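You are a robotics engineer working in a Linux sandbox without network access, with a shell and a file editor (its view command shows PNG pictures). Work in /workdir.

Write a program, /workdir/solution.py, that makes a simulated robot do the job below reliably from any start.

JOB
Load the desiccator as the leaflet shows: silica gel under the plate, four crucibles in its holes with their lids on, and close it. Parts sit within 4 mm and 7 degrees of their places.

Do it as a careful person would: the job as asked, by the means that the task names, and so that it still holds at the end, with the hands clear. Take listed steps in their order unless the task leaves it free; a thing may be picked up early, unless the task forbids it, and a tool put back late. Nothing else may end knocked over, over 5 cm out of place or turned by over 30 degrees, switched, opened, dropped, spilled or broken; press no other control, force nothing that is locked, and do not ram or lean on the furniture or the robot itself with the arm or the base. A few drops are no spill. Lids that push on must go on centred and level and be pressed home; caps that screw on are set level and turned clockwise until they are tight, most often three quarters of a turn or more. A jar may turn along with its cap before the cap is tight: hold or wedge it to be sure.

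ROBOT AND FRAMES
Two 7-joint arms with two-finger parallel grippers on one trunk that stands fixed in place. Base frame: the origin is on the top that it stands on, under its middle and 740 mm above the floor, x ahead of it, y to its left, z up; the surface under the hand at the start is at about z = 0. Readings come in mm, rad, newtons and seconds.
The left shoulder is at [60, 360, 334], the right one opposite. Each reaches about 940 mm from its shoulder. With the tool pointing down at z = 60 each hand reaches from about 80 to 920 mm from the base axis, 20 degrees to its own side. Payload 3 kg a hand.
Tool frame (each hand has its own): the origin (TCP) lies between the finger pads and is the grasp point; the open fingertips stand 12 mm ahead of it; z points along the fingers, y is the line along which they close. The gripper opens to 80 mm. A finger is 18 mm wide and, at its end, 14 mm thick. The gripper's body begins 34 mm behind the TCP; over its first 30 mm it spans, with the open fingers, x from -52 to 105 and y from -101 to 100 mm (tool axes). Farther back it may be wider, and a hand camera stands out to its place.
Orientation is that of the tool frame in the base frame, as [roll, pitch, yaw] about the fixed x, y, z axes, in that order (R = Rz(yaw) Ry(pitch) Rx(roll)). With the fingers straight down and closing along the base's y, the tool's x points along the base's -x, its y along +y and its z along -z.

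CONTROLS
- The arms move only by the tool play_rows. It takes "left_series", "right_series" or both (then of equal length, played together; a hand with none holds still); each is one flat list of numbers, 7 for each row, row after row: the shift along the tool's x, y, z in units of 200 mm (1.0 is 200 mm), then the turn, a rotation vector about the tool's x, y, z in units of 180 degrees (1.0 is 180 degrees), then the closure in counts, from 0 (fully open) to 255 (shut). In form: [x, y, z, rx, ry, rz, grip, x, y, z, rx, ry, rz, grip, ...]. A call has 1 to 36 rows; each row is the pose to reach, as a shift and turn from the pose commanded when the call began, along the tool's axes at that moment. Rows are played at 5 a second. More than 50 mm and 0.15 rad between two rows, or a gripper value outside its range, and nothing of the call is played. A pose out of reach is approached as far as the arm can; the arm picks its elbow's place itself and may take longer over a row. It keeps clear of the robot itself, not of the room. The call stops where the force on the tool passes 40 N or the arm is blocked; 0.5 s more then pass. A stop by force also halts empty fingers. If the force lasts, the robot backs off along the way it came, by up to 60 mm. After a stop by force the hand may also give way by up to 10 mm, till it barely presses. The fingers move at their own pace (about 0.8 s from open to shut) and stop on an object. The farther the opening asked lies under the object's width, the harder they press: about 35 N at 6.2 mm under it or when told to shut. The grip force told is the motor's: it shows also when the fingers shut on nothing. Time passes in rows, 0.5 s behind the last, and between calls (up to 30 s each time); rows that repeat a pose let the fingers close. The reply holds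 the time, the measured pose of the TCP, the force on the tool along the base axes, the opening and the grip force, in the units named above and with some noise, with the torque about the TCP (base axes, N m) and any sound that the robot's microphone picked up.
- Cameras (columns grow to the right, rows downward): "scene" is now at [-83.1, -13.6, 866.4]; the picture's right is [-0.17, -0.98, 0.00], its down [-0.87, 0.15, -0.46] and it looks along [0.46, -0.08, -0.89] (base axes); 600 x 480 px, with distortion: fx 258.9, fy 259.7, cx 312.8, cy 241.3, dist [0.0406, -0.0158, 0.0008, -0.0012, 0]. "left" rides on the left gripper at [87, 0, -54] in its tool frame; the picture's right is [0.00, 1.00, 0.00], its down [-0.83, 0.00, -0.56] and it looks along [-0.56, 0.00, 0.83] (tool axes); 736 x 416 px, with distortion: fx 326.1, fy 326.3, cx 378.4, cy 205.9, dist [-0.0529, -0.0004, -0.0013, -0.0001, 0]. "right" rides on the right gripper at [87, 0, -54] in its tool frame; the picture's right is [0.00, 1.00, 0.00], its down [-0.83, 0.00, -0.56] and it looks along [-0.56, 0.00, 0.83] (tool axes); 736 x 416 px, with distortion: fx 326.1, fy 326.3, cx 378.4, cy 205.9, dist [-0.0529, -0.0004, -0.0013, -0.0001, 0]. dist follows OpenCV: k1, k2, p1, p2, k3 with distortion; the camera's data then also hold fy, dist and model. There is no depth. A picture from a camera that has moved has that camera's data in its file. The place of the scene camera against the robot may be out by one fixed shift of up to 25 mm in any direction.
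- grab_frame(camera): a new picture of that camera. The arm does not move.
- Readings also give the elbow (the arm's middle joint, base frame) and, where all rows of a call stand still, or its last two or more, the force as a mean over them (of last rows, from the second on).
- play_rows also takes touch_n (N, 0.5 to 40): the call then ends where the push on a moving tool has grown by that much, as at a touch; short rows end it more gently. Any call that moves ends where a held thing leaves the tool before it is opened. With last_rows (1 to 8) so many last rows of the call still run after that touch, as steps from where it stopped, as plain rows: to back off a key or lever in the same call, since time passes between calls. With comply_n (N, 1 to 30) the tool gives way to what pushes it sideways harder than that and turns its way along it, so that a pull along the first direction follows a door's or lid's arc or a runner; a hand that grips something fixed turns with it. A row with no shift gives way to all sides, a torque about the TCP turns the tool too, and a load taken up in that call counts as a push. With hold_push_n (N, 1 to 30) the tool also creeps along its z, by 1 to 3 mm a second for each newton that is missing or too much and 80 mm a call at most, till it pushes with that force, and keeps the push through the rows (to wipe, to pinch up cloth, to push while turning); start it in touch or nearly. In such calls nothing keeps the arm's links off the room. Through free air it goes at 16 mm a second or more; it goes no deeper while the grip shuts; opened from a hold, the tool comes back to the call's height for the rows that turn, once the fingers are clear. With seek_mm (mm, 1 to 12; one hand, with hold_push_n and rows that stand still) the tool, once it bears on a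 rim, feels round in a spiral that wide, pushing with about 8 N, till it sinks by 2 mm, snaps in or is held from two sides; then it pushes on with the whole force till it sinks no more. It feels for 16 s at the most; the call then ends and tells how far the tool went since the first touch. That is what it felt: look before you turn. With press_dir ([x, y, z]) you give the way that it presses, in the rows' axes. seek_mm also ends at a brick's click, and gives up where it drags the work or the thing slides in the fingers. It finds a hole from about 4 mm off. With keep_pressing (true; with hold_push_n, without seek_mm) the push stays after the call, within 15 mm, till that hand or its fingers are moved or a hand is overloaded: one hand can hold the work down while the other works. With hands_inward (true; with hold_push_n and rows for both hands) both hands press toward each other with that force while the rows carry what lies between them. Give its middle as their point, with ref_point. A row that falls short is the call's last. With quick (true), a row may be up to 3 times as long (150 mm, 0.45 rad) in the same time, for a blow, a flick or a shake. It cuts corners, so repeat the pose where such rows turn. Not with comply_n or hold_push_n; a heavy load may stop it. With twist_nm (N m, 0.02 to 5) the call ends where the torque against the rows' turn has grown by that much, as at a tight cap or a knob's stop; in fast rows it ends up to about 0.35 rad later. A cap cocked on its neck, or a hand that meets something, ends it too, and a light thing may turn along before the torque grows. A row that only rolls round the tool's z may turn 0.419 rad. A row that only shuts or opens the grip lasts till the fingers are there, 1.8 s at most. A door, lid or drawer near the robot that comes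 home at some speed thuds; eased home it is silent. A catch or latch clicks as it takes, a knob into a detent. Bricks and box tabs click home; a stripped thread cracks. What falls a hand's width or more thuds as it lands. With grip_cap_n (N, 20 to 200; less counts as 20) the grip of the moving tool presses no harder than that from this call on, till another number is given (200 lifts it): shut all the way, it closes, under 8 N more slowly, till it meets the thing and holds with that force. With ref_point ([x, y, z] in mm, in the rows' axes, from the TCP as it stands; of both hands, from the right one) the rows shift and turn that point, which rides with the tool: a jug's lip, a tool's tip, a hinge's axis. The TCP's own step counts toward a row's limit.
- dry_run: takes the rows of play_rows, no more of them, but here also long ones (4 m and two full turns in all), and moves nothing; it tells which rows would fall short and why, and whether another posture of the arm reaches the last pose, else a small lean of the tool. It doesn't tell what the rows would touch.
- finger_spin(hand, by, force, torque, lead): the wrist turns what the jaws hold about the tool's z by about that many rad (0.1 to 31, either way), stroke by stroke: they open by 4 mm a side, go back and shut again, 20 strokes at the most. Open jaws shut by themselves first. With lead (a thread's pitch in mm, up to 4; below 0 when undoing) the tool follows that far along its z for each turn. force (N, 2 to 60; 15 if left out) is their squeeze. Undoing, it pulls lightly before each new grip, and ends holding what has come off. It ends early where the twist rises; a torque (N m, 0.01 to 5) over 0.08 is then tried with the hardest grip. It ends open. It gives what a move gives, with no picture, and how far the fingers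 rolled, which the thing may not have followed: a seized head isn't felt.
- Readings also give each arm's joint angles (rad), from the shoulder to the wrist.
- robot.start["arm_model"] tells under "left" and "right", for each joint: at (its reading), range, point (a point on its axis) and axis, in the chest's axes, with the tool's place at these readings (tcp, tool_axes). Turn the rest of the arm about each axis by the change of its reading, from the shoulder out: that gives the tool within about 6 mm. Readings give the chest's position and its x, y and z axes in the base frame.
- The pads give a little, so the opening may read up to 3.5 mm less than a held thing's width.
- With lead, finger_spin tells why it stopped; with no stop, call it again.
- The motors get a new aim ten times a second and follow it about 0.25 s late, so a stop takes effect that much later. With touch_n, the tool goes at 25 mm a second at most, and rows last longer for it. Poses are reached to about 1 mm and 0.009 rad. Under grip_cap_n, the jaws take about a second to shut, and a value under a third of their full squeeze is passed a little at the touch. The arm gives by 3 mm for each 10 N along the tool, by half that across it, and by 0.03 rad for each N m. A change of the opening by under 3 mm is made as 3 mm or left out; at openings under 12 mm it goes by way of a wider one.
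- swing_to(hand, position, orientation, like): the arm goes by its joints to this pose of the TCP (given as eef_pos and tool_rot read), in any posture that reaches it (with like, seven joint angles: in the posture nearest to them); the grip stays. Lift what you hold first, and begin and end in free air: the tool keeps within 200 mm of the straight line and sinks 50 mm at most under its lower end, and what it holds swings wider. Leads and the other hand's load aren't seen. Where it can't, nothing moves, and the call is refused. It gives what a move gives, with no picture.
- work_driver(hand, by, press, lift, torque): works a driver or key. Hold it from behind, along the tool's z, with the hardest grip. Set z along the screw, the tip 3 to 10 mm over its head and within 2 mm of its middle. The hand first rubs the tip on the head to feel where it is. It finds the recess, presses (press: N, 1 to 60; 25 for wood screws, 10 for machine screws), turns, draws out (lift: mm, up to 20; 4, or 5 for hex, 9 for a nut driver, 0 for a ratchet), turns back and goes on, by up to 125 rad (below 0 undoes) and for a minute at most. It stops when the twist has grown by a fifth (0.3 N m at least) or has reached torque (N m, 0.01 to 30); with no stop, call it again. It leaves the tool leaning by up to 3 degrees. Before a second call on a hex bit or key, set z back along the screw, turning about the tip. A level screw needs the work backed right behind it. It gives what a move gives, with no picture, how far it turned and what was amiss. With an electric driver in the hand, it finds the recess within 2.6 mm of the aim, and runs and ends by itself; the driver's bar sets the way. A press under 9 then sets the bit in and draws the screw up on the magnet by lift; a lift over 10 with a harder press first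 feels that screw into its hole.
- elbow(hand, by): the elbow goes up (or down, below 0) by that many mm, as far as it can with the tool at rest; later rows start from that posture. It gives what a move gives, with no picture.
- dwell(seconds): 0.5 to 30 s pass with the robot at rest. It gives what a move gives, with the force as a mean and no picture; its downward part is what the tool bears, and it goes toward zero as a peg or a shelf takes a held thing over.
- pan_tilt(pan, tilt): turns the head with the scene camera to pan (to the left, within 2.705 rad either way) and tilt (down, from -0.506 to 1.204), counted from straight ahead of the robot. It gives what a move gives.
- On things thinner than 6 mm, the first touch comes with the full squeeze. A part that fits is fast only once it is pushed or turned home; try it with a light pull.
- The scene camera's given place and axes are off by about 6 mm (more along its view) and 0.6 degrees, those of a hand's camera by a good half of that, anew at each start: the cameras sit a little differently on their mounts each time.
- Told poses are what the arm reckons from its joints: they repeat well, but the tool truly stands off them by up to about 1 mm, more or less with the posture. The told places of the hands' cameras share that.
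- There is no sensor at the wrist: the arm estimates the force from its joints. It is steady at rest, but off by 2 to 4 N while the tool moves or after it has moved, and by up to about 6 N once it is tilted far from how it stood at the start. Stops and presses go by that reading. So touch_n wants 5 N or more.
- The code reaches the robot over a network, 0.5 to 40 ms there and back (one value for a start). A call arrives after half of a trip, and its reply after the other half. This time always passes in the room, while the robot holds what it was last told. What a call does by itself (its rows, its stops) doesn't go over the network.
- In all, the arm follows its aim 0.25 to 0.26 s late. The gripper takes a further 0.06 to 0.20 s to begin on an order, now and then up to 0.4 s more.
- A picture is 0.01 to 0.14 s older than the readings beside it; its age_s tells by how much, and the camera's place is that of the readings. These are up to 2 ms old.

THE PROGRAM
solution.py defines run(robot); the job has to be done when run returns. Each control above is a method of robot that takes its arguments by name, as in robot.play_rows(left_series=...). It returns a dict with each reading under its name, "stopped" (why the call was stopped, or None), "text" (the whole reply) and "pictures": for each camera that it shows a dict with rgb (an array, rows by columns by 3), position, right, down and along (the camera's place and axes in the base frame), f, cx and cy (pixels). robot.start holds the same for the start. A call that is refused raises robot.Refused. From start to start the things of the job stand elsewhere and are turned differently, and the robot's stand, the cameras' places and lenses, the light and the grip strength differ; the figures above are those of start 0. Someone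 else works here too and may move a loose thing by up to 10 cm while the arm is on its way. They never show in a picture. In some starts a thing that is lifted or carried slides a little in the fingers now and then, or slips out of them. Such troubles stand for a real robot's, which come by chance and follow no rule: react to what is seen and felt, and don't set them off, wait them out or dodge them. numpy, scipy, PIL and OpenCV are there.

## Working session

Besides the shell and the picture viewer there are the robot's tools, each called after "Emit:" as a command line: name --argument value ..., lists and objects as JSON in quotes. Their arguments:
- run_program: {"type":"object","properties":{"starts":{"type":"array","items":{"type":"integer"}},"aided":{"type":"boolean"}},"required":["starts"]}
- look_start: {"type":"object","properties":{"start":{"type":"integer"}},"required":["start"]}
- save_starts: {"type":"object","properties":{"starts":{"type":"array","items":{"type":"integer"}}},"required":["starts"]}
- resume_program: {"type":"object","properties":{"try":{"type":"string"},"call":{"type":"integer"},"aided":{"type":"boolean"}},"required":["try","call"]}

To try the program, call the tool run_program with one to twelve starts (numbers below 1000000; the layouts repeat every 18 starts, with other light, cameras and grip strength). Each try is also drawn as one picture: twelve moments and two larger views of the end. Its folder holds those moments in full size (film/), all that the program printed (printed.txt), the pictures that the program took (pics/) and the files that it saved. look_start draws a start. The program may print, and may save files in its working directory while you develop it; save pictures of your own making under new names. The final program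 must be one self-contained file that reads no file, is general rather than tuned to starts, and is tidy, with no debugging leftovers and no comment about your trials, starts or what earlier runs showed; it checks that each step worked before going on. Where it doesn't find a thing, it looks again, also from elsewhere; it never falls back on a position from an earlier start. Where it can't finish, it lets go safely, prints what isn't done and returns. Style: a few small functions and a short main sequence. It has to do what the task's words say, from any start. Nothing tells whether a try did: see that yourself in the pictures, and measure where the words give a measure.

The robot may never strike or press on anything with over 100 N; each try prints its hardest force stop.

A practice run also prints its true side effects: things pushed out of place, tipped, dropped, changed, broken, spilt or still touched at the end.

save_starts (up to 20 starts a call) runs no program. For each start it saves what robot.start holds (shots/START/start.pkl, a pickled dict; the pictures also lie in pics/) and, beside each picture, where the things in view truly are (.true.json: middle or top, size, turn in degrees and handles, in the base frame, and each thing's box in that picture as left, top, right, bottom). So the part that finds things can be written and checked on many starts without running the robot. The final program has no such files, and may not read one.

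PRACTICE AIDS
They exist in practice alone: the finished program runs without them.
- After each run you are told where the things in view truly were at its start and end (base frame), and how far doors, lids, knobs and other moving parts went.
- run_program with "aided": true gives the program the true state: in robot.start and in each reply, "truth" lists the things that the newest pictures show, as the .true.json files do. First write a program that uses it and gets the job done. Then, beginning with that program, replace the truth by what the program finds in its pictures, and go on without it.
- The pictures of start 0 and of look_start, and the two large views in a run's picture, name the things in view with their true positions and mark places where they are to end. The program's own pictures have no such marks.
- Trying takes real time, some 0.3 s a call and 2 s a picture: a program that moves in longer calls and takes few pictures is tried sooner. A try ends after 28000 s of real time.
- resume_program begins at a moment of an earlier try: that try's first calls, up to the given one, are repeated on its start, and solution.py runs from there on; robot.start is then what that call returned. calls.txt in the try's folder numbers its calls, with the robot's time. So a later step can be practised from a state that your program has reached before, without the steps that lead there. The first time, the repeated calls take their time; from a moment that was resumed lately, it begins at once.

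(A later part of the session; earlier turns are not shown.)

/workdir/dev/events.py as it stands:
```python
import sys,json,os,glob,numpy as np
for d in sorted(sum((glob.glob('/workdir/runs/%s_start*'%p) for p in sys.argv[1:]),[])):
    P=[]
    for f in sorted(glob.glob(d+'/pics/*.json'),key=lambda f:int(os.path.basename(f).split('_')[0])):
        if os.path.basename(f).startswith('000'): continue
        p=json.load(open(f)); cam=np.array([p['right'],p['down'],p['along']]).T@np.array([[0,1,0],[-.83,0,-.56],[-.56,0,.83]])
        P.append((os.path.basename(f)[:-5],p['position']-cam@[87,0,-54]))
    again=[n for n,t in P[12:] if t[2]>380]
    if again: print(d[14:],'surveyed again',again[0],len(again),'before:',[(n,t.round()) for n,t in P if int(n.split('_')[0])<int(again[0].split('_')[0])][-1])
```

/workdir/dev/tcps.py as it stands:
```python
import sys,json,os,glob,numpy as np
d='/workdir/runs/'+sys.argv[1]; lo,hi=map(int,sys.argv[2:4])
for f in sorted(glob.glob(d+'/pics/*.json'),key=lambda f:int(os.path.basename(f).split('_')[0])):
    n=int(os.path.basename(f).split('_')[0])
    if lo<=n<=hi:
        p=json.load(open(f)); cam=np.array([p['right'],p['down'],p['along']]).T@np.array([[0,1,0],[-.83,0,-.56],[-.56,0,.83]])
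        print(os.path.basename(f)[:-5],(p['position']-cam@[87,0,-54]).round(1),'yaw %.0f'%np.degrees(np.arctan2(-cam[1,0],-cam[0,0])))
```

Emit:
run_program --starts '[3006,3007,3008,3009,3010,3011,3012,3013,3014,3015,3016,3017]'

```text
start 3006: the program ran to its end; ended at 495 s after 357 calls; force stops 0; side effects: none; picture: runs/051_start3006/film.png
truly, at the start (base frame, mm): glass desiccator middle [354.0, -130.0, 46.0], turned 90.0 degrees; silica gel tin middle [500.0, -183.0, 12.0], turned -169.0 degrees; porcelain plate middle [409.0, 69.0, 24.0], turned 16.0 degrees; crucible middle [465.0, 332.0, 19.0], turned -85.0 degrees; crucible lid middle [98.0, -243.0, 12.0], turned -106.0 degrees; crucible middle [182.0, -22.0, 19.0], turned 146.0 degrees; crucible lid middle [181.0, -153.0, 12.0], turned 132.0 degrees; crucible middle [696.0, 93.0, 19.0], turned -38.0 degrees; crucible lid middle [417.0, -547.0, 12.0], turned 61.0 degrees; crucible middle [390.0, 217.0, 19.0], turned 111.0 degrees; desiccator lid middle [401.0, -343.0, 38.0], turned 82.0 degrees; leaflet middle [694.0, -199.0, 133.0], turned -93.0 degrees
truly, at the end (base frame, mm): glass desiccator middle [354.0, -130.0, 46.0], turned 90.0 degrees; porcelain plate middle [352.0, -132.0, 66.0], turned -90.0 degrees; crucible lid middle [319.0, -165.0, 75.0], turned -32.0 degrees; crucible lid middle [386.0, -164.0, 75.0], turned -109.0 degrees; crucible middle [319.0, -165.0, 50.0], turned 82.0 degrees; crucible lid middle [385.0, -100.0, 75.0], turned 151.0 degrees; crucible middle [319.0, -99.0, 50.0], turned 157.0 degrees; crucible lid middle [319.0, -98.0, 75.0], turned 130.0 degrees; desiccator lid middle [354.0, -129.0, 130.0], turned 82.0 degrees
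The desiccator is loaded and closed.

start 3007: the program ran to its end; ended at 473 s after 346 calls; force stops 0; side effects: none; picture: runs/051_start3007/film.png
truly, at the start (base frame, mm): glass desiccator middle [367.0, -39.0, 46.0], turned 97.0 degrees; silica gel tin middle [150.0, 70.0, 12.0], turned 70.0 degrees; porcelain plate middle [463.0, 191.0, 24.0], turned 123.0 degrees; crucible middle [188.0, 157.0, 19.0], turned 2.0 degrees; crucible lid middle [177.0, -99.0, 12.0], turned -138.0 degrees; crucible middle [272.0, 311.0, 19.0], turned -144.0 degrees; crucible lid middle [304.0, -482.0, 12.0], turned -14.0 degrees; crucible middle [481.0, 349.0, 19.0], turned 78.0 degrees; crucible lid middle [198.0, -270.0, 12.0], turned 66.0 degrees; crucible middle [459.0, 417.0, 19.0], turned -11.0 degrees; crucible lid middle [322.0, -263.0, 12.0], turned -85.0 degrees; desiccator lid middle [455.0, -265.0, 38.0], turned 90.0 degrees; leaflet middle [694.0, -118.0, 133.0], turned -86.0 degrees; bottle cap middle [925.0, -492.0, 197.0], turned -102.0 degrees
truly, at the end (base frame, mm): glass desiccator middle [367.0, -39.0, 46.0], turned 97.0 degrees; porcelain plate middle [366.0, -39.0, 66.0], turned -2.0 degrees; crucible lid middle [398.0, -73.0, 75.0], turned -156.0 degrees; crucible lid middle [334.0, -3.0, 75.0], turned 50.0 degrees; crucible lid middle [400.0, -8.0, 75.0], turned 50.0 degrees; crucible middle [335.0, -4.0, 50.0], turned -160.0 degrees; crucible lid middle [333.0, -70.0, 75.0], turned -1.0 degrees; desiccator lid middle [367.0, -39.0, 130.0], turned 90.0 degrees
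The desiccator is loaded and closed.

start 3008: the program ran to its end; ended at 459 s after 340 calls; force stops 0; side effects: none; picture: runs/051_start3008/film.png
truly, at the start (base frame, mm): glass desiccator middle [496.0, -159.0, 46.0], turned -68.0 degrees; silica gel tin middle [484.0, 73.0, 12.0], turned -78.0 degrees; porcelain plate middle [258.0, 101.0, 24.0], turned -169.0 degrees; crucible middle [213.0, -77.0, 19.0], turned 138.0 degrees; crucible lid middle [674.0, -96.0, 12.0], turned 159.0 degrees; crucible middle [123.0, 130.0, 19.0], turned 94.0 degrees; crucible lid middle [803.0, 171.0, 12.0], turned -53.0 degrees; crucible middle [126.0, -206.0, 19.0], turned 123.0 degrees; crucible lid middle [777.0, -197.0, 12.0], turned -26.0 degrees; crucible middle [96.0, -107.0, 19.0], turned -120.0 degrees; crucible lid middle [811.0, -44.0, 12.0], turned 173.0 degrees; desiccator lid middle [653.0, 81.0, 38.0], turned 180.0 degrees; leaflet middle [412.0, 353.0, 133.0], turned -3.0 degrees
truly, at the end (base frame, mm): glass desiccator middle [496.0, -159.0, 46.0], turned -67.0 degrees; porcelain plate middle [495.0, -158.0, 66.0], turned 83.0 degrees; crucible middle [466.0, -121.0, 51.0], turned -78.0 degrees; crucible lid middle [467.0, -121.0, 75.0], turned 48.0 degrees; crucible lid middle [524.0, -195.0, 75.0], turned -164.0 degrees; crucible lid middle [533.0, -129.0, 75.0], turned 28.0 degrees; crucible middle [458.0, -187.0, 51.0], turned 127.0 degrees; crucible lid middle [458.0, -187.0, 75.0], turned -133.0 degrees; desiccator lid middle [496.0, -160.0, 130.0], turned 176.0 degrees
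The desiccator is loaded and closed.

start 3009: the program ran to its end; ended at 955 s after 603 calls; force stops 0; side effects: none; picture: runs/051_start3009/film.png
truly, at the start (base frame, mm): glass desiccator middle [309.0, -156.0, 46.0], turned 91.0 degrees; silica gel tin middle [219.0, 127.0, 12.0], turned -174.0 degrees; porcelain plate middle [355.0, 56.0, 24.0], turned -167.0 degrees; crucible middle [296.0, 198.0, 19.0], turned -84.0 degrees; crucible lid middle [340.0, -557.0, 12.0], turned 119.0 degrees; crucible middle [465.0, 272.0, 19.0], turned -160.0 degrees; crucible lid middle [216.0, -335.0, 12.0], turned 54.0 degrees; crucible middle [336.0, 281.0, 19.0], turned -144.0 degrees; crucible lid middle [88.0, -196.0, 12.0], turned -59.0 degrees; crucible middle [78.0, 60.0, 19.0], turned 132.0 degrees; desiccator lid middle [405.0, -365.0, 38.0], turned 90.0 degrees; leaflet middle [628.0, -182.0, 133.0], turned -93.0 degrees
truly, at the end (base frame, mm): glass desiccator middle [298.0, -191.0, 46.0], turned 88.0 degrees; silica gel tin middle [329.0, -88.0, 29.0], turned 78.0 degrees; porcelain plate middle [402.0, 80.0, 24.0], turned -135.0 degrees; crucible middle [296.0, 198.0, 19.0], turned -84.0 degrees; crucible lid middle [340.0, -557.0, 12.0], turned 119.0 degrees; crucible middle [465.0, 272.0, 19.0], turned -160.0 degrees; crucible lid middle [216.0, -335.0, 12.0], turned 54.0 degrees; crucible middle [336.0, 281.0, 19.0], turned -144.0 degrees; crucible lid middle [88.0, -196.0, 12.0], turned -59.0 degrees; crucible middle [78.0, 60.0, 19.0], turned 132.0 degrees; crucible lid middle [176.0, -444.0, 12.0], turned 47.0 degrees; desiccator lid middle [405.0, -365.0, 38.0], turned 90.0 degrees
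Stopped: no arm gets at the tin. Not in place: tin, plate, crucible, crucible, crucible, crucible, lid, lid, lid, lid, cover.

start 3010: the program ran to its end; ended at 470 s after 334 calls; force stops 0; side effects: none; picture: runs/051_start3010/film.png
truly, at the start (base frame, mm): glass desiccator middle [350.0, -130.0, 46.0], turned 90.0 degrees; silica gel tin middle [510.0, -137.0, 12.0], turned -31.0 degrees; porcelain plate middle [460.0, 85.0, 24.0], turned 110.0 degrees; crucible middle [361.0, 233.0, 19.0], turned -39.0 degrees; crucible lid middle [173.0, -216.0, 12.0], turned -91.0 degrees; crucible middle [185.0, 29.0, 19.0], turned 40.0 degrees; crucible lid middle [232.0, -337.0, 12.0], turned -156.0 degrees; crucible middle [194.0, -81.0, 19.0], turned 78.0 degrees; crucible middle [636.0, 210.0, 19.0], turned -154.0 degrees; crucible lid middle [389.0, -551.0, 12.0], turned 137.0 degrees; desiccator lid middle [421.0, -378.0, 38.0], turned 100.0 degrees; leaflet middle [692.0, -165.0, 133.0], turned -83.0 degrees
truly, at the end (base frame, mm): glass desiccator middle [350.0, -130.0, 46.0], turned 90.0 degrees; porcelain plate middle [350.0, -130.0, 66.0], turned 1.0 degrees; crucible lid middle [382.0, -97.0, 75.0], turned -120.0 degrees; crucible lid middle [384.0, -162.0, 75.0], turned 130.0 degrees; crucible middle [317.0, -163.0, 51.0], turned 110.0 degrees; crucible lid middle [318.0, -164.0, 75.0], turned 141.0 degrees; crucible middle [384.0, -163.0, 50.0], turned 173.0 degrees; crucible lid middle [316.0, -96.0, 75.0], turned 48.0 degrees; desiccator lid middle [349.0, -130.0, 130.0], turned -140.0 degrees
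The desiccator is loaded and closed.

start 3011: the program ran to its end; ended at 439 s after 325 calls; force stops 0; side effects: none; picture: runs/051_start3011/film.png
truly, at the start (base frame, mm): glass desiccator middle [349.0, -54.0, 46.0], turned 83.0 degrees; silica gel tin middle [177.0, 140.0, 12.0], turned 71.0 degrees; porcelain plate middle [407.0, 196.0, 24.0], turned 85.0 degrees; crucible middle [206.0, 232.0, 19.0], turned -29.0 degrees; crucible lid middle [521.0, 47.0, 12.0], turned -5.0 degrees; crucible middle [283.0, 132.0, 19.0], turned -6.0 degrees; crucible lid middle [136.0, 6.0, 12.0], turned -77.0 degrees; crucible middle [628.0, 264.0, 19.0], turned 28.0 degrees; crucible lid middle [419.0, -397.0, 12.0], turned -175.0 degrees; crucible middle [219.0, 306.0, 19.0], turned -19.0 degrees; crucible lid middle [126.0, -190.0, 12.0], turned -108.0 degrees; desiccator lid middle [455.0, -265.0, 38.0], turned 90.0 degrees; leaflet middle [690.0, -95.0, 133.0], turned -91.0 degrees
truly, at the end (base frame, mm): glass desiccator middle [349.0, -54.0, 46.0], turned 83.0 degrees; porcelain plate middle [348.0, -54.0, 66.0], turned 0.0 degrees; crucible lid middle [381.0, -21.0, 75.0], turned -125.0 degrees; crucible lid middle [314.0, -21.0, 75.0], turned -167.0 degrees; crucible middle [315.0, -87.0, 51.0], turned -92.0 degrees; crucible lid middle [315.0, -87.0, 75.0], turned 154.0 degrees; crucible middle [315.0, -20.0, 50.0], turned -53.0 degrees; crucible lid middle [381.0, -86.0, 75.0], turned 102.0 degrees; desiccator lid middle [349.0, -54.0, 130.0], turned 90.0 degrees
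The desiccator is loaded and closed.

start 3012: the program ran to its end; ended at 502 s after 360 calls; force stops 0; side effects: none; picture: runs/051_start3012/film.png
truly, at the start (base frame, mm): glass desiccator middle [350.0, -130.0, 46.0], turned 90.0 degrees; silica gel tin middle [514.0, -108.0, 12.0], turned -30.0 degrees; porcelain plate middle [432.0, 133.0, 24.0], turned 81.0 degrees; crucible middle [215.0, -81.0, 19.0], turned 39.0 degrees; crucible middle [649.0, 167.0, 19.0], turned -171.0 degrees; crucible middle [377.0, 327.0, 19.0], turned 155.0 degrees; crucible lid middle [293.0, -290.0, 12.0], turned 158.0 degrees; crucible middle [209.0, 157.0, 19.0], turned -88.0 degrees; crucible lid middle [217.0, -275.0, 12.0], turned -142.0 degrees; desiccator lid middle [436.0, -451.0, 38.0], turned -178.0 degrees; leaflet middle [683.0, -142.0, 133.0], turned -91.0 degrees
truly, at the end (base frame, mm): glass desiccator middle [350.0, -130.0, 46.0], turned 90.0 degrees; porcelain plate middle [350.0, -132.0, 66.0], turned 1.0 degrees; crucible lid middle [317.0, -166.0, 75.0], turned -53.0 degrees; crucible lid middle [316.0, -100.0, 75.0], turned -151.0 degrees; crucible lid middle [382.0, -99.0, 75.0], turned -66.0 degrees; crucible middle [383.0, -98.0, 51.0], turned -29.0 degrees; crucible lid middle [383.0, -165.0, 75.0], turned 172.0 degrees; desiccator lid middle [349.0, -130.0, 130.0], turned -136.0 degrees
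The desiccator is loaded and closed.

start 3013: the program ran to its end; ended at 458 s after 338 calls; force stops 0; side effects: none; picture: runs/051_start3013/film.png
truly, at the start (base frame, mm): glass desiccator middle [414.0, -58.0, 46.0], turned 178.0 degrees; silica gel tin middle [525.0, 215.0, 12.0], turned 62.0 degrees; porcelain plate middle [327.0, 187.0, 24.0], turned 89.0 degrees; crucible middle [166.0, 167.0, 19.0], turned 84.0 degrees; crucible lid middle [205.0, 5.0, 12.0], turned -134.0 degrees; crucible middle [331.0, 441.0, 19.0], turned -135.0 degrees; crucible lid middle [488.0, -425.0, 12.0], turned -83.0 degrees; crucible middle [186.0, 234.0, 19.0], turned -137.0 degrees; crucible lid middle [210.0, -213.0, 12.0], turned -157.0 degrees; crucible middle [436.0, 384.0, 19.0], turned -79.0 degrees; crucible lid middle [276.0, -332.0, 12.0], turned -149.0 degrees; desiccator lid middle [426.0, -263.0, 38.0], turned 90.0 degrees; leaflet middle [704.0, -33.0, 133.0], turned -96.0 degrees
truly, at the end (base frame, mm): glass desiccator middle [414.0, -58.0, 46.0], turned 178.0 degrees; porcelain plate middle [415.0, -58.0, 66.0], turned 0.0 degrees; crucible lid middle [448.0, -25.0, 75.0], turned -45.0 degrees; crucible middle [382.0, -91.0, 51.0], turned -90.0 degrees; crucible lid middle [381.0, -24.0, 75.0], turned 156.0 degrees; crucible lid middle [448.0, -90.0, 75.0], turned -141.0 degrees; crucible middle [381.0, -25.0, 51.0], turned 57.0 degrees; crucible lid middle [382.0, -91.0, 75.0], turned -104.0 degrees; desiccator lid middle [413.0, -58.0, 130.0], turned 90.0 degrees
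The desiccator is loaded and closed.

start 3014: the program ran to its end; ended at 551 s after 397 calls; force stops 0; side effects: none; picture: runs/051_start3014/film.png
truly, at the start (base frame, mm): glass desiccator middle [251.0, -141.0, 46.0], turned -88.0 degrees; silica gel tin middle [182.0, 46.0, 12.0], turned -49.0 degrees; porcelain plate middle [449.0, 113.0, 24.0], turned 178.0 degrees; crucible middle [398.0, -16.0, 19.0], turned 137.0 degrees; crucible lid middle [521.0, -129.0, 12.0], turned -2.0 degrees; crucible middle [611.0, 198.0, 19.0], turned -92.0 degrees; crucible lid middle [423.0, -145.0, 12.0], turned 131.0 degrees; crucible middle [223.0, 174.0, 19.0], turned 64.0 degrees; crucible lid middle [269.0, -374.0, 12.0], turned -91.0 degrees; crucible middle [313.0, 256.0, 19.0], turned 126.0 degrees; crucible lid middle [175.0, -294.0, 12.0], turned 39.0 degrees; desiccator lid middle [441.0, -363.0, 38.0], turned 93.0 degrees; leaflet middle [684.0, -88.0, 133.0], turned -93.0 degrees
truly, at the end (base frame, mm): glass desiccator middle [260.0, -100.0, 46.0], turned -90.0 degrees; porcelain plate middle [258.0, -100.0, 66.0], turned 92.0 degrees; crucible lid middle [292.0, -131.0, 75.0], turned 101.0 degrees; crucible lid middle [224.0, -67.0, 75.0], turned -105.0 degrees; crucible middle [290.0, -65.0, 51.0], turned 129.0 degrees; crucible lid middle [290.0, -66.0, 75.0], turned 168.0 degrees; crucible lid middle [226.0, -134.0, 75.0], turned -139.0 degrees; desiccator lid middle [259.0, -100.0, 130.0], turned 168.0 degrees
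The desiccator is loaded and closed.

start 3015: the program ran to its end; ended at 546 s after 390 calls; force stops 0; side effects: none; picture: runs/051_start3015/film.png
truly, at the start (base frame, mm): glass desiccator middle [410.0, -65.0, 46.0], turned -178.0 degrees; silica gel tin middle [92.0, -98.0, 12.0], turned -2.0 degrees; porcelain plate middle [435.0, 136.0, 24.0], turned 85.0 degrees; crucible middle [115.0, 27.0, 19.0], turned -165.0 degrees; crucible lid middle [206.0, -116.0, 12.0], turned -39.0 degrees; crucible middle [448.0, 280.0, 19.0], turned 83.0 degrees; crucible lid middle [258.0, -416.0, 12.0], turned -120.0 degrees; crucible middle [330.0, 289.0, 19.0], turned -154.0 degrees; crucible lid middle [393.0, -505.0, 12.0], turned 92.0 degrees; crucible middle [119.0, 118.0, 19.0], turned -112.0 degrees; crucible lid middle [82.0, -182.0, 12.0], turned -170.0 degrees; desiccator lid middle [409.0, -353.0, 38.0], turned 82.0 degrees; leaflet middle [674.0, -26.0, 133.0], turned -89.0 degrees
truly, at the end (base frame, mm): glass desiccator middle [406.0, -6.0, 46.0], turned -178.0 degrees; porcelain plate middle [405.0, -8.0, 66.0], turned 0.0 degrees; crucible middle [372.0, -41.0, 51.0], turned -5.0 degrees; crucible lid middle [437.0, -41.0, 75.0], turned -70.0 degrees; crucible middle [372.0, 25.0, 50.0], turned -127.0 degrees; crucible lid middle [371.0, -43.0, 75.0], turned -149.0 degrees; crucible lid middle [372.0, 24.0, 75.0], turned -68.0 degrees; crucible lid middle [438.0, 25.0, 75.0], turned 114.0 degrees; desiccator lid middle [406.0, -6.0, 130.0], turned -53.0 degrees
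The desiccator is loaded and closed.

start 3016: the program ran to its end; ended at 660 s after 447 calls; force stops 0; side effects: none; picture: runs/051_start3016/film.png
truly, at the start (base frame, mm): glass desiccator middle [341.0, -103.0, 46.0], turned 96.0 degrees; silica gel tin middle [197.0, 65.0, 12.0], turned -82.0 degrees; porcelain plate middle [396.0, 129.0, 24.0], turned -1.0 degrees; crucible middle [522.0, 141.0, 19.0], turned -49.0 degrees; crucible lid middle [128.0, -173.0, 12.0], turned 152.0 degrees; crucible middle [140.0, 184.0, 19.0], turned -60.0 degrees; crucible lid middle [204.0, -301.0, 12.0], turned -83.0 degrees; crucible middle [257.0, 322.0, 19.0], turned -24.0 degrees; crucible lid middle [324.0, -561.0, 12.0], turned 25.0 degrees; crucible middle [369.0, 300.0, 19.0], turned 91.0 degrees; desiccator lid middle [382.0, -362.0, 38.0], turned 111.0 degrees; leaflet middle [633.0, -199.0, 133.0], turned -85.0 degrees
truly, at the end (base frame, mm): glass desiccator middle [341.0, -103.0, 46.0], turned 96.0 degrees; porcelain plate middle [341.0, -104.0, 66.0], turned -90.0 degrees; crucible lid middle [373.0, -137.0, 75.0], turned 165.0 degrees; crucible lid middle [308.0, -136.0, 75.0], turned 24.0 degrees; crucible lid middle [373.0, -70.0, 75.0], turned 37.0 degrees; crucible middle [307.0, -71.0, 51.0], turned -120.0 degrees; crucible lid middle [307.0, -70.0, 75.0], turned 24.0 degrees; desiccator lid middle [342.0, -103.0, 130.0], turned 111.0 degrees
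The desiccator is loaded and closed.

start 3017: the program ran to its end; ended at 478 s after 344 calls; force stops 0; side effects: none; picture: runs/051_start3017/film.png
truly, at the start (base frame, mm): glass desiccator middle [345.0, -96.0, 46.0], turned 83.0 degrees; silica gel tin middle [100.0, 142.0, 12.0], turned 41.0 degrees; porcelain plate middle [429.0, 123.0, 24.0], turned 95.0 degrees; crucible middle [543.0, -52.0, 19.0], turned -83.0 degrees; crucible lid middle [168.0, -150.0, 12.0], turned 164.0 degrees; crucible middle [361.0, 258.0, 19.0], turned -60.0 degrees; crucible lid middle [283.0, -314.0, 12.0], turned 126.0 degrees; crucible middle [524.0, 310.0, 19.0], turned -97.0 degrees; crucible lid middle [237.0, -509.0, 12.0], turned -2.0 degrees; crucible middle [264.0, 74.0, 19.0], turned 102.0 degrees; crucible lid middle [208.0, -356.0, 12.0], turned 104.0 degrees; desiccator lid middle [455.0, -322.0, 38.0], turned 90.0 degrees; leaflet middle [702.0, -81.0, 133.0], turned -91.0 degrees
truly, at the end (base frame, mm): glass desiccator middle [344.0, -95.0, 46.0], turned 84.0 degrees; porcelain plate middle [344.0, -93.0, 66.0], turned 2.0 degrees; crucible lid middle [379.0, -124.0, 75.0], turned -87.0 degrees; crucible lid middle [377.0, -59.0, 75.0], turned -37.0 degrees; crucible middle [312.0, -127.0, 51.0], turned 136.0 degrees; crucible lid middle [312.0, -126.0, 75.0], turned -82.0 degrees; crucible lid middle [312.0, -61.0, 75.0], turned 134.0 degrees; desiccator lid middle [343.0, -94.0, 130.0], turned 91.0 degrees
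The desiccator is loaded and closed.
```

Emit:
run_program --starts '[3018,3019,3020,3021,3022,3023,4015,4017,4019,4022,4025,4029]'

```text
start 3018: the program ran to its end; ended at 543 s after 393 calls; force stops 0; side effects: none; picture: runs/052_start3018/film.png
truly, at the start (base frame, mm): glass desiccator middle [346.0, -177.0, 46.0], turned 89.0 degrees; silica gel tin middle [162.0, -122.0, 12.0], turned -89.0 degrees; porcelain plate middle [488.0, 23.0, 24.0], turned 90.0 degrees; crucible middle [213.0, 18.0, 19.0], turned 24.0 degrees; crucible middle [337.0, -26.0, 19.0], turned 45.0 degrees; crucible lid middle [471.0, -592.0, 12.0], turned 176.0 degrees; crucible middle [165.0, 214.0, 19.0], turned 67.0 degrees; crucible lid middle [315.0, -482.0, 12.0], turned -119.0 degrees; crucible middle [579.0, 146.0, 19.0], turned 171.0 degrees; crucible lid middle [226.0, -321.0, 12.0], turned 8.0 degrees; desiccator lid middle [457.0, -385.0, 38.0], turned 177.0 degrees; leaflet middle [713.0, -124.0, 133.0], turned -92.0 degrees
truly, at the end (base frame, mm): glass desiccator middle [347.0, -177.0, 46.0], turned 89.0 degrees; porcelain plate middle [347.0, -178.0, 66.0], turned 1.0 degrees; crucible middle [380.0, -144.0, 50.0], turned 144.0 degrees; crucible lid middle [315.0, -212.0, 75.0], turned -56.0 degrees; crucible lid middle [381.0, -210.0, 75.0], turned 161.0 degrees; crucible lid middle [314.0, -146.0, 75.0], turned -42.0 degrees; crucible lid middle [380.0, -144.0, 75.0], turned 53.0 degrees; desiccator lid middle [346.0, -177.0, 130.0], turned 163.0 degrees
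The desiccator is loaded and closed.

start 3019: the program ran to its end; ended at 443 s after 322 calls; force stops 0; side effects: none; picture: runs/052_start3019/film.png
truly, at the start (base frame, mm): glass desiccator middle [390.0, -39.0, 46.0], turned 94.0 degrees; silica gel tin middle [352.0, 331.0, 12.0], turned 19.0 degrees; porcelain plate middle [468.0, 185.0, 24.0], turned 106.0 degrees; crucible middle [268.0, 209.0, 19.0], turned 100.0 degrees; crucible lid middle [372.0, -455.0, 12.0], turned 20.0 degrees; crucible middle [92.0, 92.0, 19.0], turned 122.0 degrees; crucible lid middle [256.0, -210.0, 12.0], turned -48.0 degrees; crucible middle [472.0, 328.0, 19.0], turned 112.0 degrees; crucible lid middle [183.0, -22.0, 12.0], turned -9.0 degrees; crucible middle [369.0, 436.0, 19.0], turned -33.0 degrees; crucible lid middle [162.0, -274.0, 12.0], turned -28.0 degrees; desiccator lid middle [419.0, -253.0, 38.0], turned -89.0 degrees; leaflet middle [706.0, 69.0, 133.0], turned -96.0 degrees
truly, at the end (base frame, mm): glass desiccator middle [391.0, -40.0, 46.0], turned 94.0 degrees; porcelain plate middle [391.0, -42.0, 66.0], turned -1.0 degrees; crucible lid middle [424.0, -10.0, 75.0], turned 137.0 degrees; crucible lid middle [359.0, -8.0, 75.0], turned -79.0 degrees; crucible lid middle [423.0, -76.0, 75.0], turned 82.0 degrees; crucible middle [358.0, -8.0, 51.0], turned 41.0 degrees; crucible lid middle [358.0, -74.0, 75.0], turned 151.0 degrees; desiccator lid middle [390.0, -40.0, 130.0], turned -89.0 degrees
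The desiccator is loaded and closed.

start 3020: the program ran to its end; ended at 455 s after 342 calls; force stops 0; side effects: none; picture: runs/052_start3020/film.png
truly, at the start (base frame, mm): glass desiccator middle [370.0, -154.0, 46.0], turned 5.0 degrees; silica gel tin middle [141.0, 63.0, 12.0], turned -46.0 degrees; porcelain plate middle [468.0, 117.0, 24.0], turned 127.0 degrees; crucible middle [505.0, 322.0, 19.0], turned -126.0 degrees; crucible middle [203.0, -39.0, 19.0], turned 69.0 degrees; crucible lid middle [190.0, -136.0, 12.0], turned 99.0 degrees; crucible middle [230.0, 142.0, 19.0], turned -153.0 degrees; crucible lid middle [158.0, -230.0, 12.0], turned -64.0 degrees; crucible middle [262.0, 39.0, 19.0], turned -34.0 degrees; crucible lid middle [257.0, -511.0, 12.0], turned -90.0 degrees; desiccator lid middle [410.0, -406.0, 38.0], turned 93.0 degrees; leaflet middle [697.0, -116.0, 133.0], turned -91.0 degrees
truly, at the end (base frame, mm): glass desiccator middle [370.0, -154.0, 46.0], turned 5.0 degrees; porcelain plate middle [371.0, -153.0, 66.0], turned -1.0 degrees; crucible middle [405.0, -120.0, 51.0], turned 13.0 degrees; crucible lid middle [339.0, -185.0, 75.0], turned 119.0 degrees; crucible middle [338.0, -119.0, 51.0], turned -77.0 degrees; crucible lid middle [404.0, -186.0, 75.0], turned -154.0 degrees; crucible lid middle [404.0, -120.0, 75.0], turned -50.0 degrees; crucible lid middle [339.0, -119.0, 75.0], turned 163.0 degrees; desiccator lid middle [370.0, -154.0, 130.0], turned -148.0 degrees
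The desiccator is loaded and closed.

start 3021: the program ran to its end; ended at 566 s after 398 calls; force stops 0; side effects: none; picture: runs/052_start3021/film.png
truly, at the start (base frame, mm): glass desiccator middle [285.0, -141.0, 46.0], turned 91.0 degrees; silica gel tin middle [101.0, -50.0, 12.0], turned -52.0 degrees; porcelain plate middle [379.0, 54.0, 24.0], turned 93.0 degrees; crucible middle [251.0, 135.0, 19.0], turned -114.0 degrees; crucible lid middle [125.0, -148.0, 12.0], turned -136.0 degrees; crucible middle [600.0, 167.0, 19.0], turned 48.0 degrees; crucible lid middle [303.0, -547.0, 12.0], turned 118.0 degrees; crucible middle [338.0, 281.0, 19.0], turned -19.0 degrees; crucible lid middle [216.0, -335.0, 12.0], turned 97.0 degrees; crucible middle [132.0, 120.0, 19.0], turned 36.0 degrees; desiccator lid middle [391.0, -375.0, 38.0], turned 75.0 degrees; leaflet middle [644.0, -144.0, 133.0], turned -87.0 degrees
truly, at the end (base frame, mm): glass desiccator middle [285.0, -142.0, 46.0], turned 91.0 degrees; porcelain plate middle [287.0, -142.0, 66.0], turned 0.0 degrees; crucible lid middle [320.0, -176.0, 75.0], turned 29.0 degrees; crucible lid middle [320.0, -110.0, 75.0], turned -50.0 degrees; crucible middle [320.0, -109.0, 50.0], turned 37.0 degrees; crucible lid middle [255.0, -109.0, 75.0], turned -159.0 degrees; crucible lid middle [254.0, -174.0, 75.0], turned -158.0 degrees; desiccator lid middle [286.0, -141.0, 130.0], turned -165.0 degrees
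The desiccator is loaded and closed.

start 3022: the program ran to its end; ended at 496 s after 372 calls; force stops 0; side effects: none; picture: runs/052_start3022/film.png
truly, at the start (base frame, mm): glass desiccator middle [333.0, -101.0, 46.0], turned 94.0 degrees; silica gel tin middle [117.0, -51.0, 12.0], turned -99.0 degrees; porcelain plate middle [527.0, 242.0, 24.0], turned 40.0 degrees; crucible middle [557.0, -152.0, 19.0], turned -94.0 degrees; crucible lid middle [299.0, 45.0, 12.0], turned -163.0 degrees; crucible middle [176.0, 218.0, 19.0], turned -143.0 degrees; crucible lid middle [143.0, -226.0, 12.0], turned 94.0 degrees; crucible middle [414.0, 59.0, 19.0], turned -20.0 degrees; crucible lid middle [186.0, -146.0, 12.0], turned -17.0 degrees; crucible middle [330.0, 188.0, 19.0], turned 66.0 degrees; crucible lid middle [509.0, -547.0, 12.0], turned 8.0 degrees; desiccator lid middle [448.0, -331.0, 38.0], turned 96.0 degrees; leaflet middle [706.0, -203.0, 133.0], turned -90.0 degrees
truly, at the end (base frame, mm): glass desiccator middle [333.0, -101.0, 46.0], turned 94.0 degrees; porcelain plate middle [330.0, -102.0, 66.0], turned -1.0 degrees; crucible middle [364.0, -69.0, 50.0], turned 96.0 degrees; crucible lid middle [298.0, -69.0, 75.0], turned -48.0 degrees; crucible lid middle [364.0, -70.0, 75.0], turned 49.0 degrees; crucible lid middle [296.0, -134.0, 75.0], turned 55.0 degrees; crucible lid middle [362.0, -134.0, 75.0], turned -25.0 degrees; desiccator lid middle [334.0, -101.0, 130.0], turned 96.0 degrees
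The desiccator is loaded and closed.

start 3023: the program ran to its end; ended at 494 s after 377 calls; force stops 0; side effects: none; picture: runs/052_start3023/film.png
truly, at the start (base frame, mm): glass desiccator middle [358.0, -78.0, 46.0], turned -13.0 degrees; silica gel tin middle [148.0, 134.0, 12.0], turned -87.0 degrees; porcelain plate middle [500.0, 209.0, 24.0], turned -92.0 degrees; crucible middle [350.0, 434.0, 19.0], turned 79.0 degrees; crucible lid middle [85.0, -210.0, 12.0], turned 30.0 degrees; crucible middle [315.0, 353.0, 19.0], turned -3.0 degrees; crucible lid middle [525.0, -55.0, 12.0], turned -51.0 degrees; crucible middle [194.0, 274.0, 19.0], turned 164.0 degrees; crucible lid middle [135.0, -119.0, 12.0], turned -87.0 degrees; crucible middle [588.0, 379.0, 19.0], turned 139.0 degrees; crucible lid middle [348.0, -467.0, 12.0], turned -148.0 degrees; desiccator lid middle [555.0, -445.0, 38.0], turned -180.0 degrees; leaflet middle [706.0, 26.0, 133.0], turned -94.0 degrees
truly, at the end (base frame, mm): glass desiccator middle [358.0, -78.0, 46.0], turned -13.0 degrees; porcelain plate middle [356.0, -79.0, 66.0], turned 179.0 degrees; crucible lid middle [322.0, -112.0, 75.0], turned 89.0 degrees; crucible lid middle [389.0, -46.0, 75.0], turned -36.0 degrees; crucible lid middle [388.0, -113.0, 75.0], turned -120.0 degrees; crucible middle [389.0, -47.0, 50.0], turned -158.0 degrees; crucible lid middle [324.0, -46.0, 75.0], turned -146.0 degrees; desiccator lid middle [357.0, -79.0, 130.0], turned -179.0 degrees
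The desiccator is loaded and closed.

start 4015: the program ran to its end; ended at 460 s after 340 calls; force stops 0; side effects: none; picture: runs/052_start4015/film.png
truly, at the start (base frame, mm): glass desiccator middle [367.0, -38.0, 46.0], turned 97.0 degrees; silica gel tin middle [150.0, 70.0, 12.0], turned 70.0 degrees; porcelain plate middle [463.0, 192.0, 24.0], turned 123.0 degrees; crucible middle [188.0, 157.0, 19.0], turned 2.0 degrees; crucible lid middle [178.0, -99.0, 12.0], turned -138.0 degrees; crucible middle [272.0, 312.0, 19.0], turned -144.0 degrees; crucible lid middle [304.0, -482.0, 12.0], turned -14.0 degrees; crucible middle [481.0, 349.0, 19.0], turned 78.0 degrees; crucible lid middle [198.0, -270.0, 12.0], turned 66.0 degrees; crucible middle [459.0, 417.0, 19.0], turned -11.0 degrees; crucible lid middle [322.0, -263.0, 12.0], turned -85.0 degrees; desiccator lid middle [455.0, -265.0, 38.0], turned 90.0 degrees; leaflet middle [695.0, -118.0, 133.0], turned -86.0 degrees
truly, at the end (base frame, mm): glass desiccator middle [367.0, -38.0, 46.0], turned 96.0 degrees; porcelain plate middle [366.0, -38.0, 66.0], turned 89.0 degrees; crucible lid middle [399.0, -72.0, 75.0], turned -155.0 degrees; crucible lid middle [333.0, -3.0, 75.0], turned 150.0 degrees; crucible middle [332.0, -71.0, 51.0], turned -45.0 degrees; crucible lid middle [399.0, -5.0, 75.0], turned 52.0 degrees; crucible middle [333.0, -4.0, 51.0], turned -163.0 degrees; crucible lid middle [332.0, -70.0, 75.0], turned -105.0 degrees; desiccator lid middle [367.0, -38.0, 130.0], turned 90.0 degrees
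The desiccator is loaded and closed.

start 4017: the program ran to its end; ended at 505 s after 369 calls; force stops 0; side effects: none; picture: runs/052_start4017/film.png
truly, at the start (base frame, mm): glass desiccator middle [309.0, -156.0, 46.0], turned 91.0 degrees; silica gel tin middle [219.0, 127.0, 12.0], turned -174.0 degrees; porcelain plate middle [355.0, 56.0, 24.0], turned -167.0 degrees; crucible middle [296.0, 198.0, 19.0], turned -84.0 degrees; crucible lid middle [340.0, -557.0, 12.0], turned 119.0 degrees; crucible middle [465.0, 272.0, 19.0], turned -160.0 degrees; crucible lid middle [216.0, -335.0, 12.0], turned 54.0 degrees; crucible middle [336.0, 281.0, 19.0], turned -144.0 degrees; crucible lid middle [88.0, -196.0, 12.0], turned -59.0 degrees; crucible middle [78.0, 60.0, 19.0], turned 132.0 degrees; desiccator lid middle [405.0, -365.0, 38.0], turned 90.0 degrees; leaflet middle [628.0, -182.0, 133.0], turned -93.0 degrees
truly, at the end (base frame, mm): glass desiccator middle [309.0, -157.0, 46.0], turned 90.0 degrees; porcelain plate middle [307.0, -158.0, 66.0], turned 90.0 degrees; crucible middle [340.0, -125.0, 50.0], turned -157.0 degrees; crucible lid middle [339.0, -124.0, 75.0], turned 44.0 degrees; crucible lid middle [274.0, -125.0, 75.0], turned 160.0 degrees; crucible lid middle [341.0, -191.0, 75.0], turned 148.0 degrees; crucible lid middle [274.0, -191.0, 75.0], turned 18.0 degrees; desiccator lid middle [309.0, -156.0, 130.0], turned 105.0 degrees
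The desiccator is loaded and closed.

start 4019: the program ran to its end; ended at 444 s after 330 calls; force stops 0; side effects: none; picture: runs/052_start4019/film.png
truly, at the start (base frame, mm): glass desiccator middle [349.0, -54.0, 46.0], turned 83.0 degrees; silica gel tin middle [177.0, 140.0, 12.0], turned 71.0 degrees; porcelain plate middle [407.0, 196.0, 24.0], turned 85.0 degrees; crucible middle [206.0, 232.0, 19.0], turned -29.0 degrees; crucible lid middle [521.0, 47.0, 12.0], turned -5.0 degrees; crucible middle [283.0, 132.0, 19.0], turned -6.0 degrees; crucible lid middle [136.0, 6.0, 12.0], turned -77.0 degrees; crucible middle [627.0, 264.0, 19.0], turned 28.0 degrees; crucible lid middle [419.0, -397.0, 12.0], turned -174.0 degrees; crucible middle [219.0, 306.0, 19.0], turned -19.0 degrees; crucible lid middle [126.0, -190.0, 12.0], turned -108.0 degrees; desiccator lid middle [455.0, -265.0, 38.0], turned 90.0 degrees; leaflet middle [690.0, -95.0, 133.0], turned -91.0 degrees
truly, at the end (base frame, mm): glass desiccator middle [348.0, -54.0, 46.0], turned 84.0 degrees; porcelain plate middle [347.0, -53.0, 66.0], turned 1.0 degrees; crucible lid middle [378.0, -19.0, 75.0], turned -121.0 degrees; crucible lid middle [312.0, -20.0, 75.0], turned -166.0 degrees; crucible middle [314.0, -86.0, 51.0], turned -99.0 degrees; crucible lid middle [313.0, -86.0, 75.0], turned 157.0 degrees; crucible middle [313.0, -20.0, 50.0], turned 128.0 degrees; crucible lid middle [380.0, -85.0, 75.0], turned 102.0 degrees; desiccator lid middle [348.0, -54.0, 130.0], turned 90.0 degrees
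The desiccator is loaded and closed.

start 4022: the program ran to its end; ended at 467 s after 331 calls; force stops 0; side effects: none; picture: runs/052_start4022/film.png
truly, at the start (base frame, mm): glass desiccator middle [251.0, -141.0, 46.0], turned -88.0 degrees; silica gel tin middle [182.0, 46.0, 12.0], turned -49.0 degrees; porcelain plate middle [449.0, 113.0, 24.0], turned 178.0 degrees; crucible middle [398.0, -16.0, 19.0], turned 137.0 degrees; crucible lid middle [521.0, -129.0, 12.0], turned -2.0 degrees; crucible middle [611.0, 198.0, 19.0], turned -92.0 degrees; crucible lid middle [423.0, -145.0, 12.0], turned 131.0 degrees; crucible middle [223.0, 174.0, 19.0], turned 64.0 degrees; crucible lid middle [269.0, -374.0, 12.0], turned -91.0 degrees; crucible middle [313.0, 256.0, 19.0], turned 126.0 degrees; crucible lid middle [175.0, -294.0, 12.0], turned 39.0 degrees; desiccator lid middle [441.0, -363.0, 38.0], turned 93.0 degrees; leaflet middle [684.0, -88.0, 133.0], turned -93.0 degrees
truly, at the end (base frame, mm): glass desiccator middle [268.0, -105.0, 46.0], turned -89.0 degrees; porcelain plate middle [268.0, -106.0, 66.0], turned 91.0 degrees; crucible lid middle [301.0, -138.0, 75.0], turned 103.0 degrees; crucible lid middle [235.0, -73.0, 75.0], turned -48.0 degrees; crucible middle [301.0, -72.0, 51.0], turned 123.0 degrees; crucible lid middle [300.0, -73.0, 75.0], turned 163.0 degrees; crucible lid middle [235.0, -139.0, 75.0], turned -146.0 degrees; desiccator lid middle [267.0, -105.0, 130.0], turned 109.0 degrees
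The desiccator is loaded and closed.

start 4025: the program ran to its end; ended at 531 s after 395 calls; force stops 0; side effects: none; picture: runs/052_start4025/film.png
truly, at the start (base frame, mm): glass desiccator middle [345.0, -96.0, 46.0], turned 83.0 degrees; silica gel tin middle [100.0, 142.0, 12.0], turned 41.0 degrees; porcelain plate middle [429.0, 123.0, 24.0], turned 95.0 degrees; crucible middle [543.0, -52.0, 19.0], turned -83.0 degrees; crucible lid middle [168.0, -150.0, 12.0], turned 164.0 degrees; crucible middle [361.0, 258.0, 19.0], turned -60.0 degrees; crucible lid middle [283.0, -314.0, 12.0], turned 126.0 degrees; crucible middle [524.0, 310.0, 19.0], turned -97.0 degrees; crucible lid middle [237.0, -509.0, 12.0], turned -2.0 degrees; crucible middle [264.0, 74.0, 19.0], turned 102.0 degrees; crucible lid middle [208.0, -356.0, 12.0], turned 104.0 degrees; desiccator lid middle [455.0, -322.0, 38.0], turned 90.0 degrees; leaflet middle [702.0, -81.0, 133.0], turned -91.0 degrees
truly, at the end (base frame, mm): glass desiccator middle [345.0, -95.0, 46.0], turned 83.0 degrees; porcelain plate middle [345.0, -94.0, 66.0], turned 0.0 degrees; crucible lid middle [377.0, -127.0, 75.0], turned -91.0 degrees; crucible lid middle [378.0, -62.0, 75.0], turned -37.0 degrees; crucible lid middle [312.0, -128.0, 75.0], turned 131.0 degrees; crucible middle [312.0, -61.0, 50.0], turned 82.0 degrees; crucible lid middle [312.0, -61.0, 75.0], turned -92.0 degrees; desiccator lid middle [344.0, -95.0, 130.0], turned 90.0 degrees
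The desiccator is loaded and closed.

start 4029: the program ran to its end; ended at 577 s after 407 calls; force stops 0; side effects: none; picture: runs/052_start4029/film.png
truly, at the start (base frame, mm): glass desiccator middle [285.0, -141.0, 46.0], turned 91.0 degrees; silica gel tin middle [101.0, -50.0, 12.0], turned -52.0 degrees; porcelain plate middle [379.0, 54.0, 24.0], turned 93.0 degrees; crucible middle [251.0, 135.0, 19.0], turned -114.0 degrees; crucible lid middle [125.0, -148.0, 12.0], turned -136.0 degrees; crucible middle [600.0, 167.0, 19.0], turned 48.0 degrees; crucible lid middle [303.0, -547.0, 12.0], turned 118.0 degrees; crucible middle [338.0, 281.0, 19.0], turned -19.0 degrees; crucible lid middle [216.0, -335.0, 12.0], turned 97.0 degrees; crucible middle [132.0, 120.0, 19.0], turned 36.0 degrees; desiccator lid middle [391.0, -375.0, 38.0], turned 75.0 degrees; leaflet middle [644.0, -144.0, 133.0], turned -87.0 degrees
truly, at the end (base frame, mm): glass desiccator middle [285.0, -141.0, 46.0], turned 91.0 degrees; porcelain plate middle [285.0, -143.0, 66.0], turned 0.0 degrees; crucible lid middle [318.0, -175.0, 75.0], turned 29.0 degrees; crucible middle [318.0, -176.0, 50.0], turned -113.0 degrees; crucible lid middle [317.0, -110.0, 75.0], turned -48.0 degrees; crucible lid middle [252.0, -110.0, 75.0], turned -153.0 degrees; crucible lid middle [252.0, -176.0, 75.0], turned -157.0 degrees; desiccator lid middle [285.0, -142.0, 130.0], turned 180.0 degrees
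The desiccator is loaded and closed.
```

```bash
cd /workdir && cp solution.py old/final_23of24.py && cp -r src old/src_ctx8a && python dev/events.py 051 052; python dev/tcps.py 051_start3009 40 620; grep -n -i "stop\|left the" runs/051_start3009/calls.txt | head -20; head -5 runs/051_start3009/calls.txt | cut -c1-250
```

```text
051_start3009 surveyed again 082_left 74 before: ('069_left', array([219., 126.,  52.]))
051_start3016 surveyed again 108_right 20 before: ('098_right', array([ 339., -103.,  235.]))
043_right [ 308.  -153.5  234.9] yaw 135
046_right [ 309.  -153.7  234.3] yaw 20
054_left [ 309.7 -158.2  234.7] yaw 136
057_left [ 309.7 -157.5  234.4] yaw -109
061_left [ 309.4 -157.4  234.3] yaw 5
067_left [218.1 126.6  85.3] yaw 105
069_left [219.3 125.5  52. ] yaw 105
082_left [400.6 300.3 399.5] yaw -0
087_left [420.2 419.5 399.3] yaw -90
090_left [520.5 299.9 399.3] yaw -180
098_right [ 399.2 -300.2  399.4] yaw -0
103_right [ 418.4 -419.8  399.8] yaw 90
106_right [ 518.4 -300.6  400.1] yaw -180
111_right [ 378.8 -150.3  399.5] yaw -90
114_right [ 348.1 -401.3  399.9] yaw -135
117_right [378.  -60.  399.7] yaw 180
124_right [ 559.7 -150.2  399.9] yaw -0
130_left [380.1 150.1 399.2] yaw 90
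133_left [350.1 399.8 399.4] yaw 135
140_left [380.5  59.5 399.5] yaw 180
147_left [560.2 149.3 399.8] yaw -0
154_left [ 308.5 -154.5  234.7] yaw 165
161_left [283.6 -30.4 137.9] yaw -13
169_left [ 276.7 -236.2  210.6] yaw 158
177_left [ 262.9 -269.4  212. ] yaw 158
184_left [284.2 -29.3 139. ] yaw -15
190_right [353.2  56.1 162.2] yaw 120
192_right [351.9  56.5  75.4] yaw 120
199_right [398.2  80.5 141.7] yaw 150
210_right [283.8 -29.3 138.8] yaw -16
213_right [283.8 -28.9 139. ] yaw -15
216_right [283.8 -28.9 139. ] yaw -15
219_right [283.8 -28.9 139. ] yaw -15
223_right [283.8 -28.9 139. ] yaw -15
226_right [283.8 -28.9 139. ] yaw -15
231_right [ 399.4 -300.6  399.4] yaw 0
235_right [ 419.2 -419.4  399.8] yaw 90
238_right [ 518.5 -300.3  399.5] yaw -180
246_left [399.9 299.9 399.4] yaw -0
250_left [420.3 419.7 399.1] yaw -90
253_left [520.7 299.6 399.5] yaw 180
257_left [ 296.8 -194.   234.5] yaw 165
262_left [273.6 -76.7 138.2] yaw -13
270_left [400.6 299.9 399.7] yaw 0
274_left [420.4 420.  399.7] yaw -90
277_left [520.1 299.  399.9] yaw 180
285_right [ 399.8 -300.4  399.9] yaw 0
289_right [ 419.3 -419.5  400.1] yaw 90
292_right [ 518.4 -300.3  400.4] yaw -180
301_left [ 298.1 -190.9  234.5] yaw 165
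307_left [273.9 -76.2 138.4] yaw -14
315_left [399.9 300.1 399.6] yaw 0
319_left [420.1 419.7 399.5] yaw -90
322_left [520.1 299.6 399.9] yaw -180
330_right [ 399.1 -300.6  399.6] yaw 0
334_right [ 418.7 -419.6  400.3] yaw 90
337_right [ 518.1 -300.2  399.9] yaw 180
346_left [ 298.2 -191.4  234.6] yaw 165
352_left [274.  -76.  138.4] yaw -15
360_left [400.5 300.1 399.8] yaw 0
364_left [420.6 419.9 399.3] yaw -90
367_left [520.6 299.4 399.7] yaw 180
374_right [ 399.5 -300.2  399.6] yaw 0
378_right [ 418.8 -419.4  399.7] yaw 90
381_right [ 517.9 -299.9  400. ] yaw -180
390_left [ 297.8 -190.4  234.9] yaw 165
397_left [273.8 -73.8 138.4] yaw -14
404_left [400.2 300.1 400.3] yaw 0
408_left [420.5 419.6 399.7] yaw -90
411_left [520.1 299.1 399.4] yaw 180
418_right [ 399.3 -300.6  400.3] yaw 0
422_right [ 418.4 -419.9  400.1] yaw 90
425_right [ 518.  -300.4  400. ] yaw -180
434_left [ 298.4 -191.1  234. ] yaw 165
441_left [275.5 -70.  138.1] yaw -15
448_left [400.1 299.7 400.1] yaw -0
452_left [420.4 419.3 399.4] yaw -90
455_left [519.9 299.6 399.8] yaw -180
462_right [ 399.4 -300.3  399.9] yaw 0
466_right [ 418.8 -419.5  400.1] yaw 90
469_right [ 517.7 -300.   400.1] yaw -180
478_left [ 297.7 -190.2  234.3] yaw 165
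484_left [273.1 -75.3 138. ] yaw -12
490_left [400.6 299.7 399.9] yaw 0
495_left [420.3 420.1 399.8] yaw -90
498_left [520.4 299.3 399.7] yaw 180
505_right [ 399.  -300.8  400. ] yaw 0
509_right [ 419.2 -419.7  400. ] yaw 90
512_right [ 518.1 -300.1  400.1] yaw -180
521_left [ 298.4 -191.3  234.6] yaw 165
529_right [ 380.2 -101.9  138.8] yaw 166
537_right [ 399.7 -300.2  399.3] yaw -0
541_right [ 418.5 -420.1  400.3] yaw 90
544_right [ 517.9 -300.4  399.5] yaw -180
552_left [399.7 300.  399.7] yaw 0
556_left [420.6 419.3 399.5] yaw -90
559_left [520.1 299.5 399.5] yaw 180
562_left [ 296.9 -193.   234.5] yaw 165
567_left [274.3 -73.1 137.8] yaw -14
574_left [400.  299.7 399.5] yaw -0
578_left [420.3 419.4 399.5] yaw -90
581_left [520.8 299.6 399.7] yaw 180
588_right [ 399.6 -300.6  400.3] yaw -0
592_right [ 419.  -419.5  399.4] yaw 90
595_right [ 517.7 -299.9  399.9] yaw -180
604_left [ 297.6 -190.4  234.5] yaw 165
609_left [273.9 -72.6 137.7] yaw -14
615_left [400.1 299.5 399.3] yaw -0
619_left [420.3 420.  399.1] yaw -90
1 1.1 s play_rows
2 2.8 s play_rows
3 4.9 s swing_to
4 6.9 s swing_to
5 8.8 s swing_to
```

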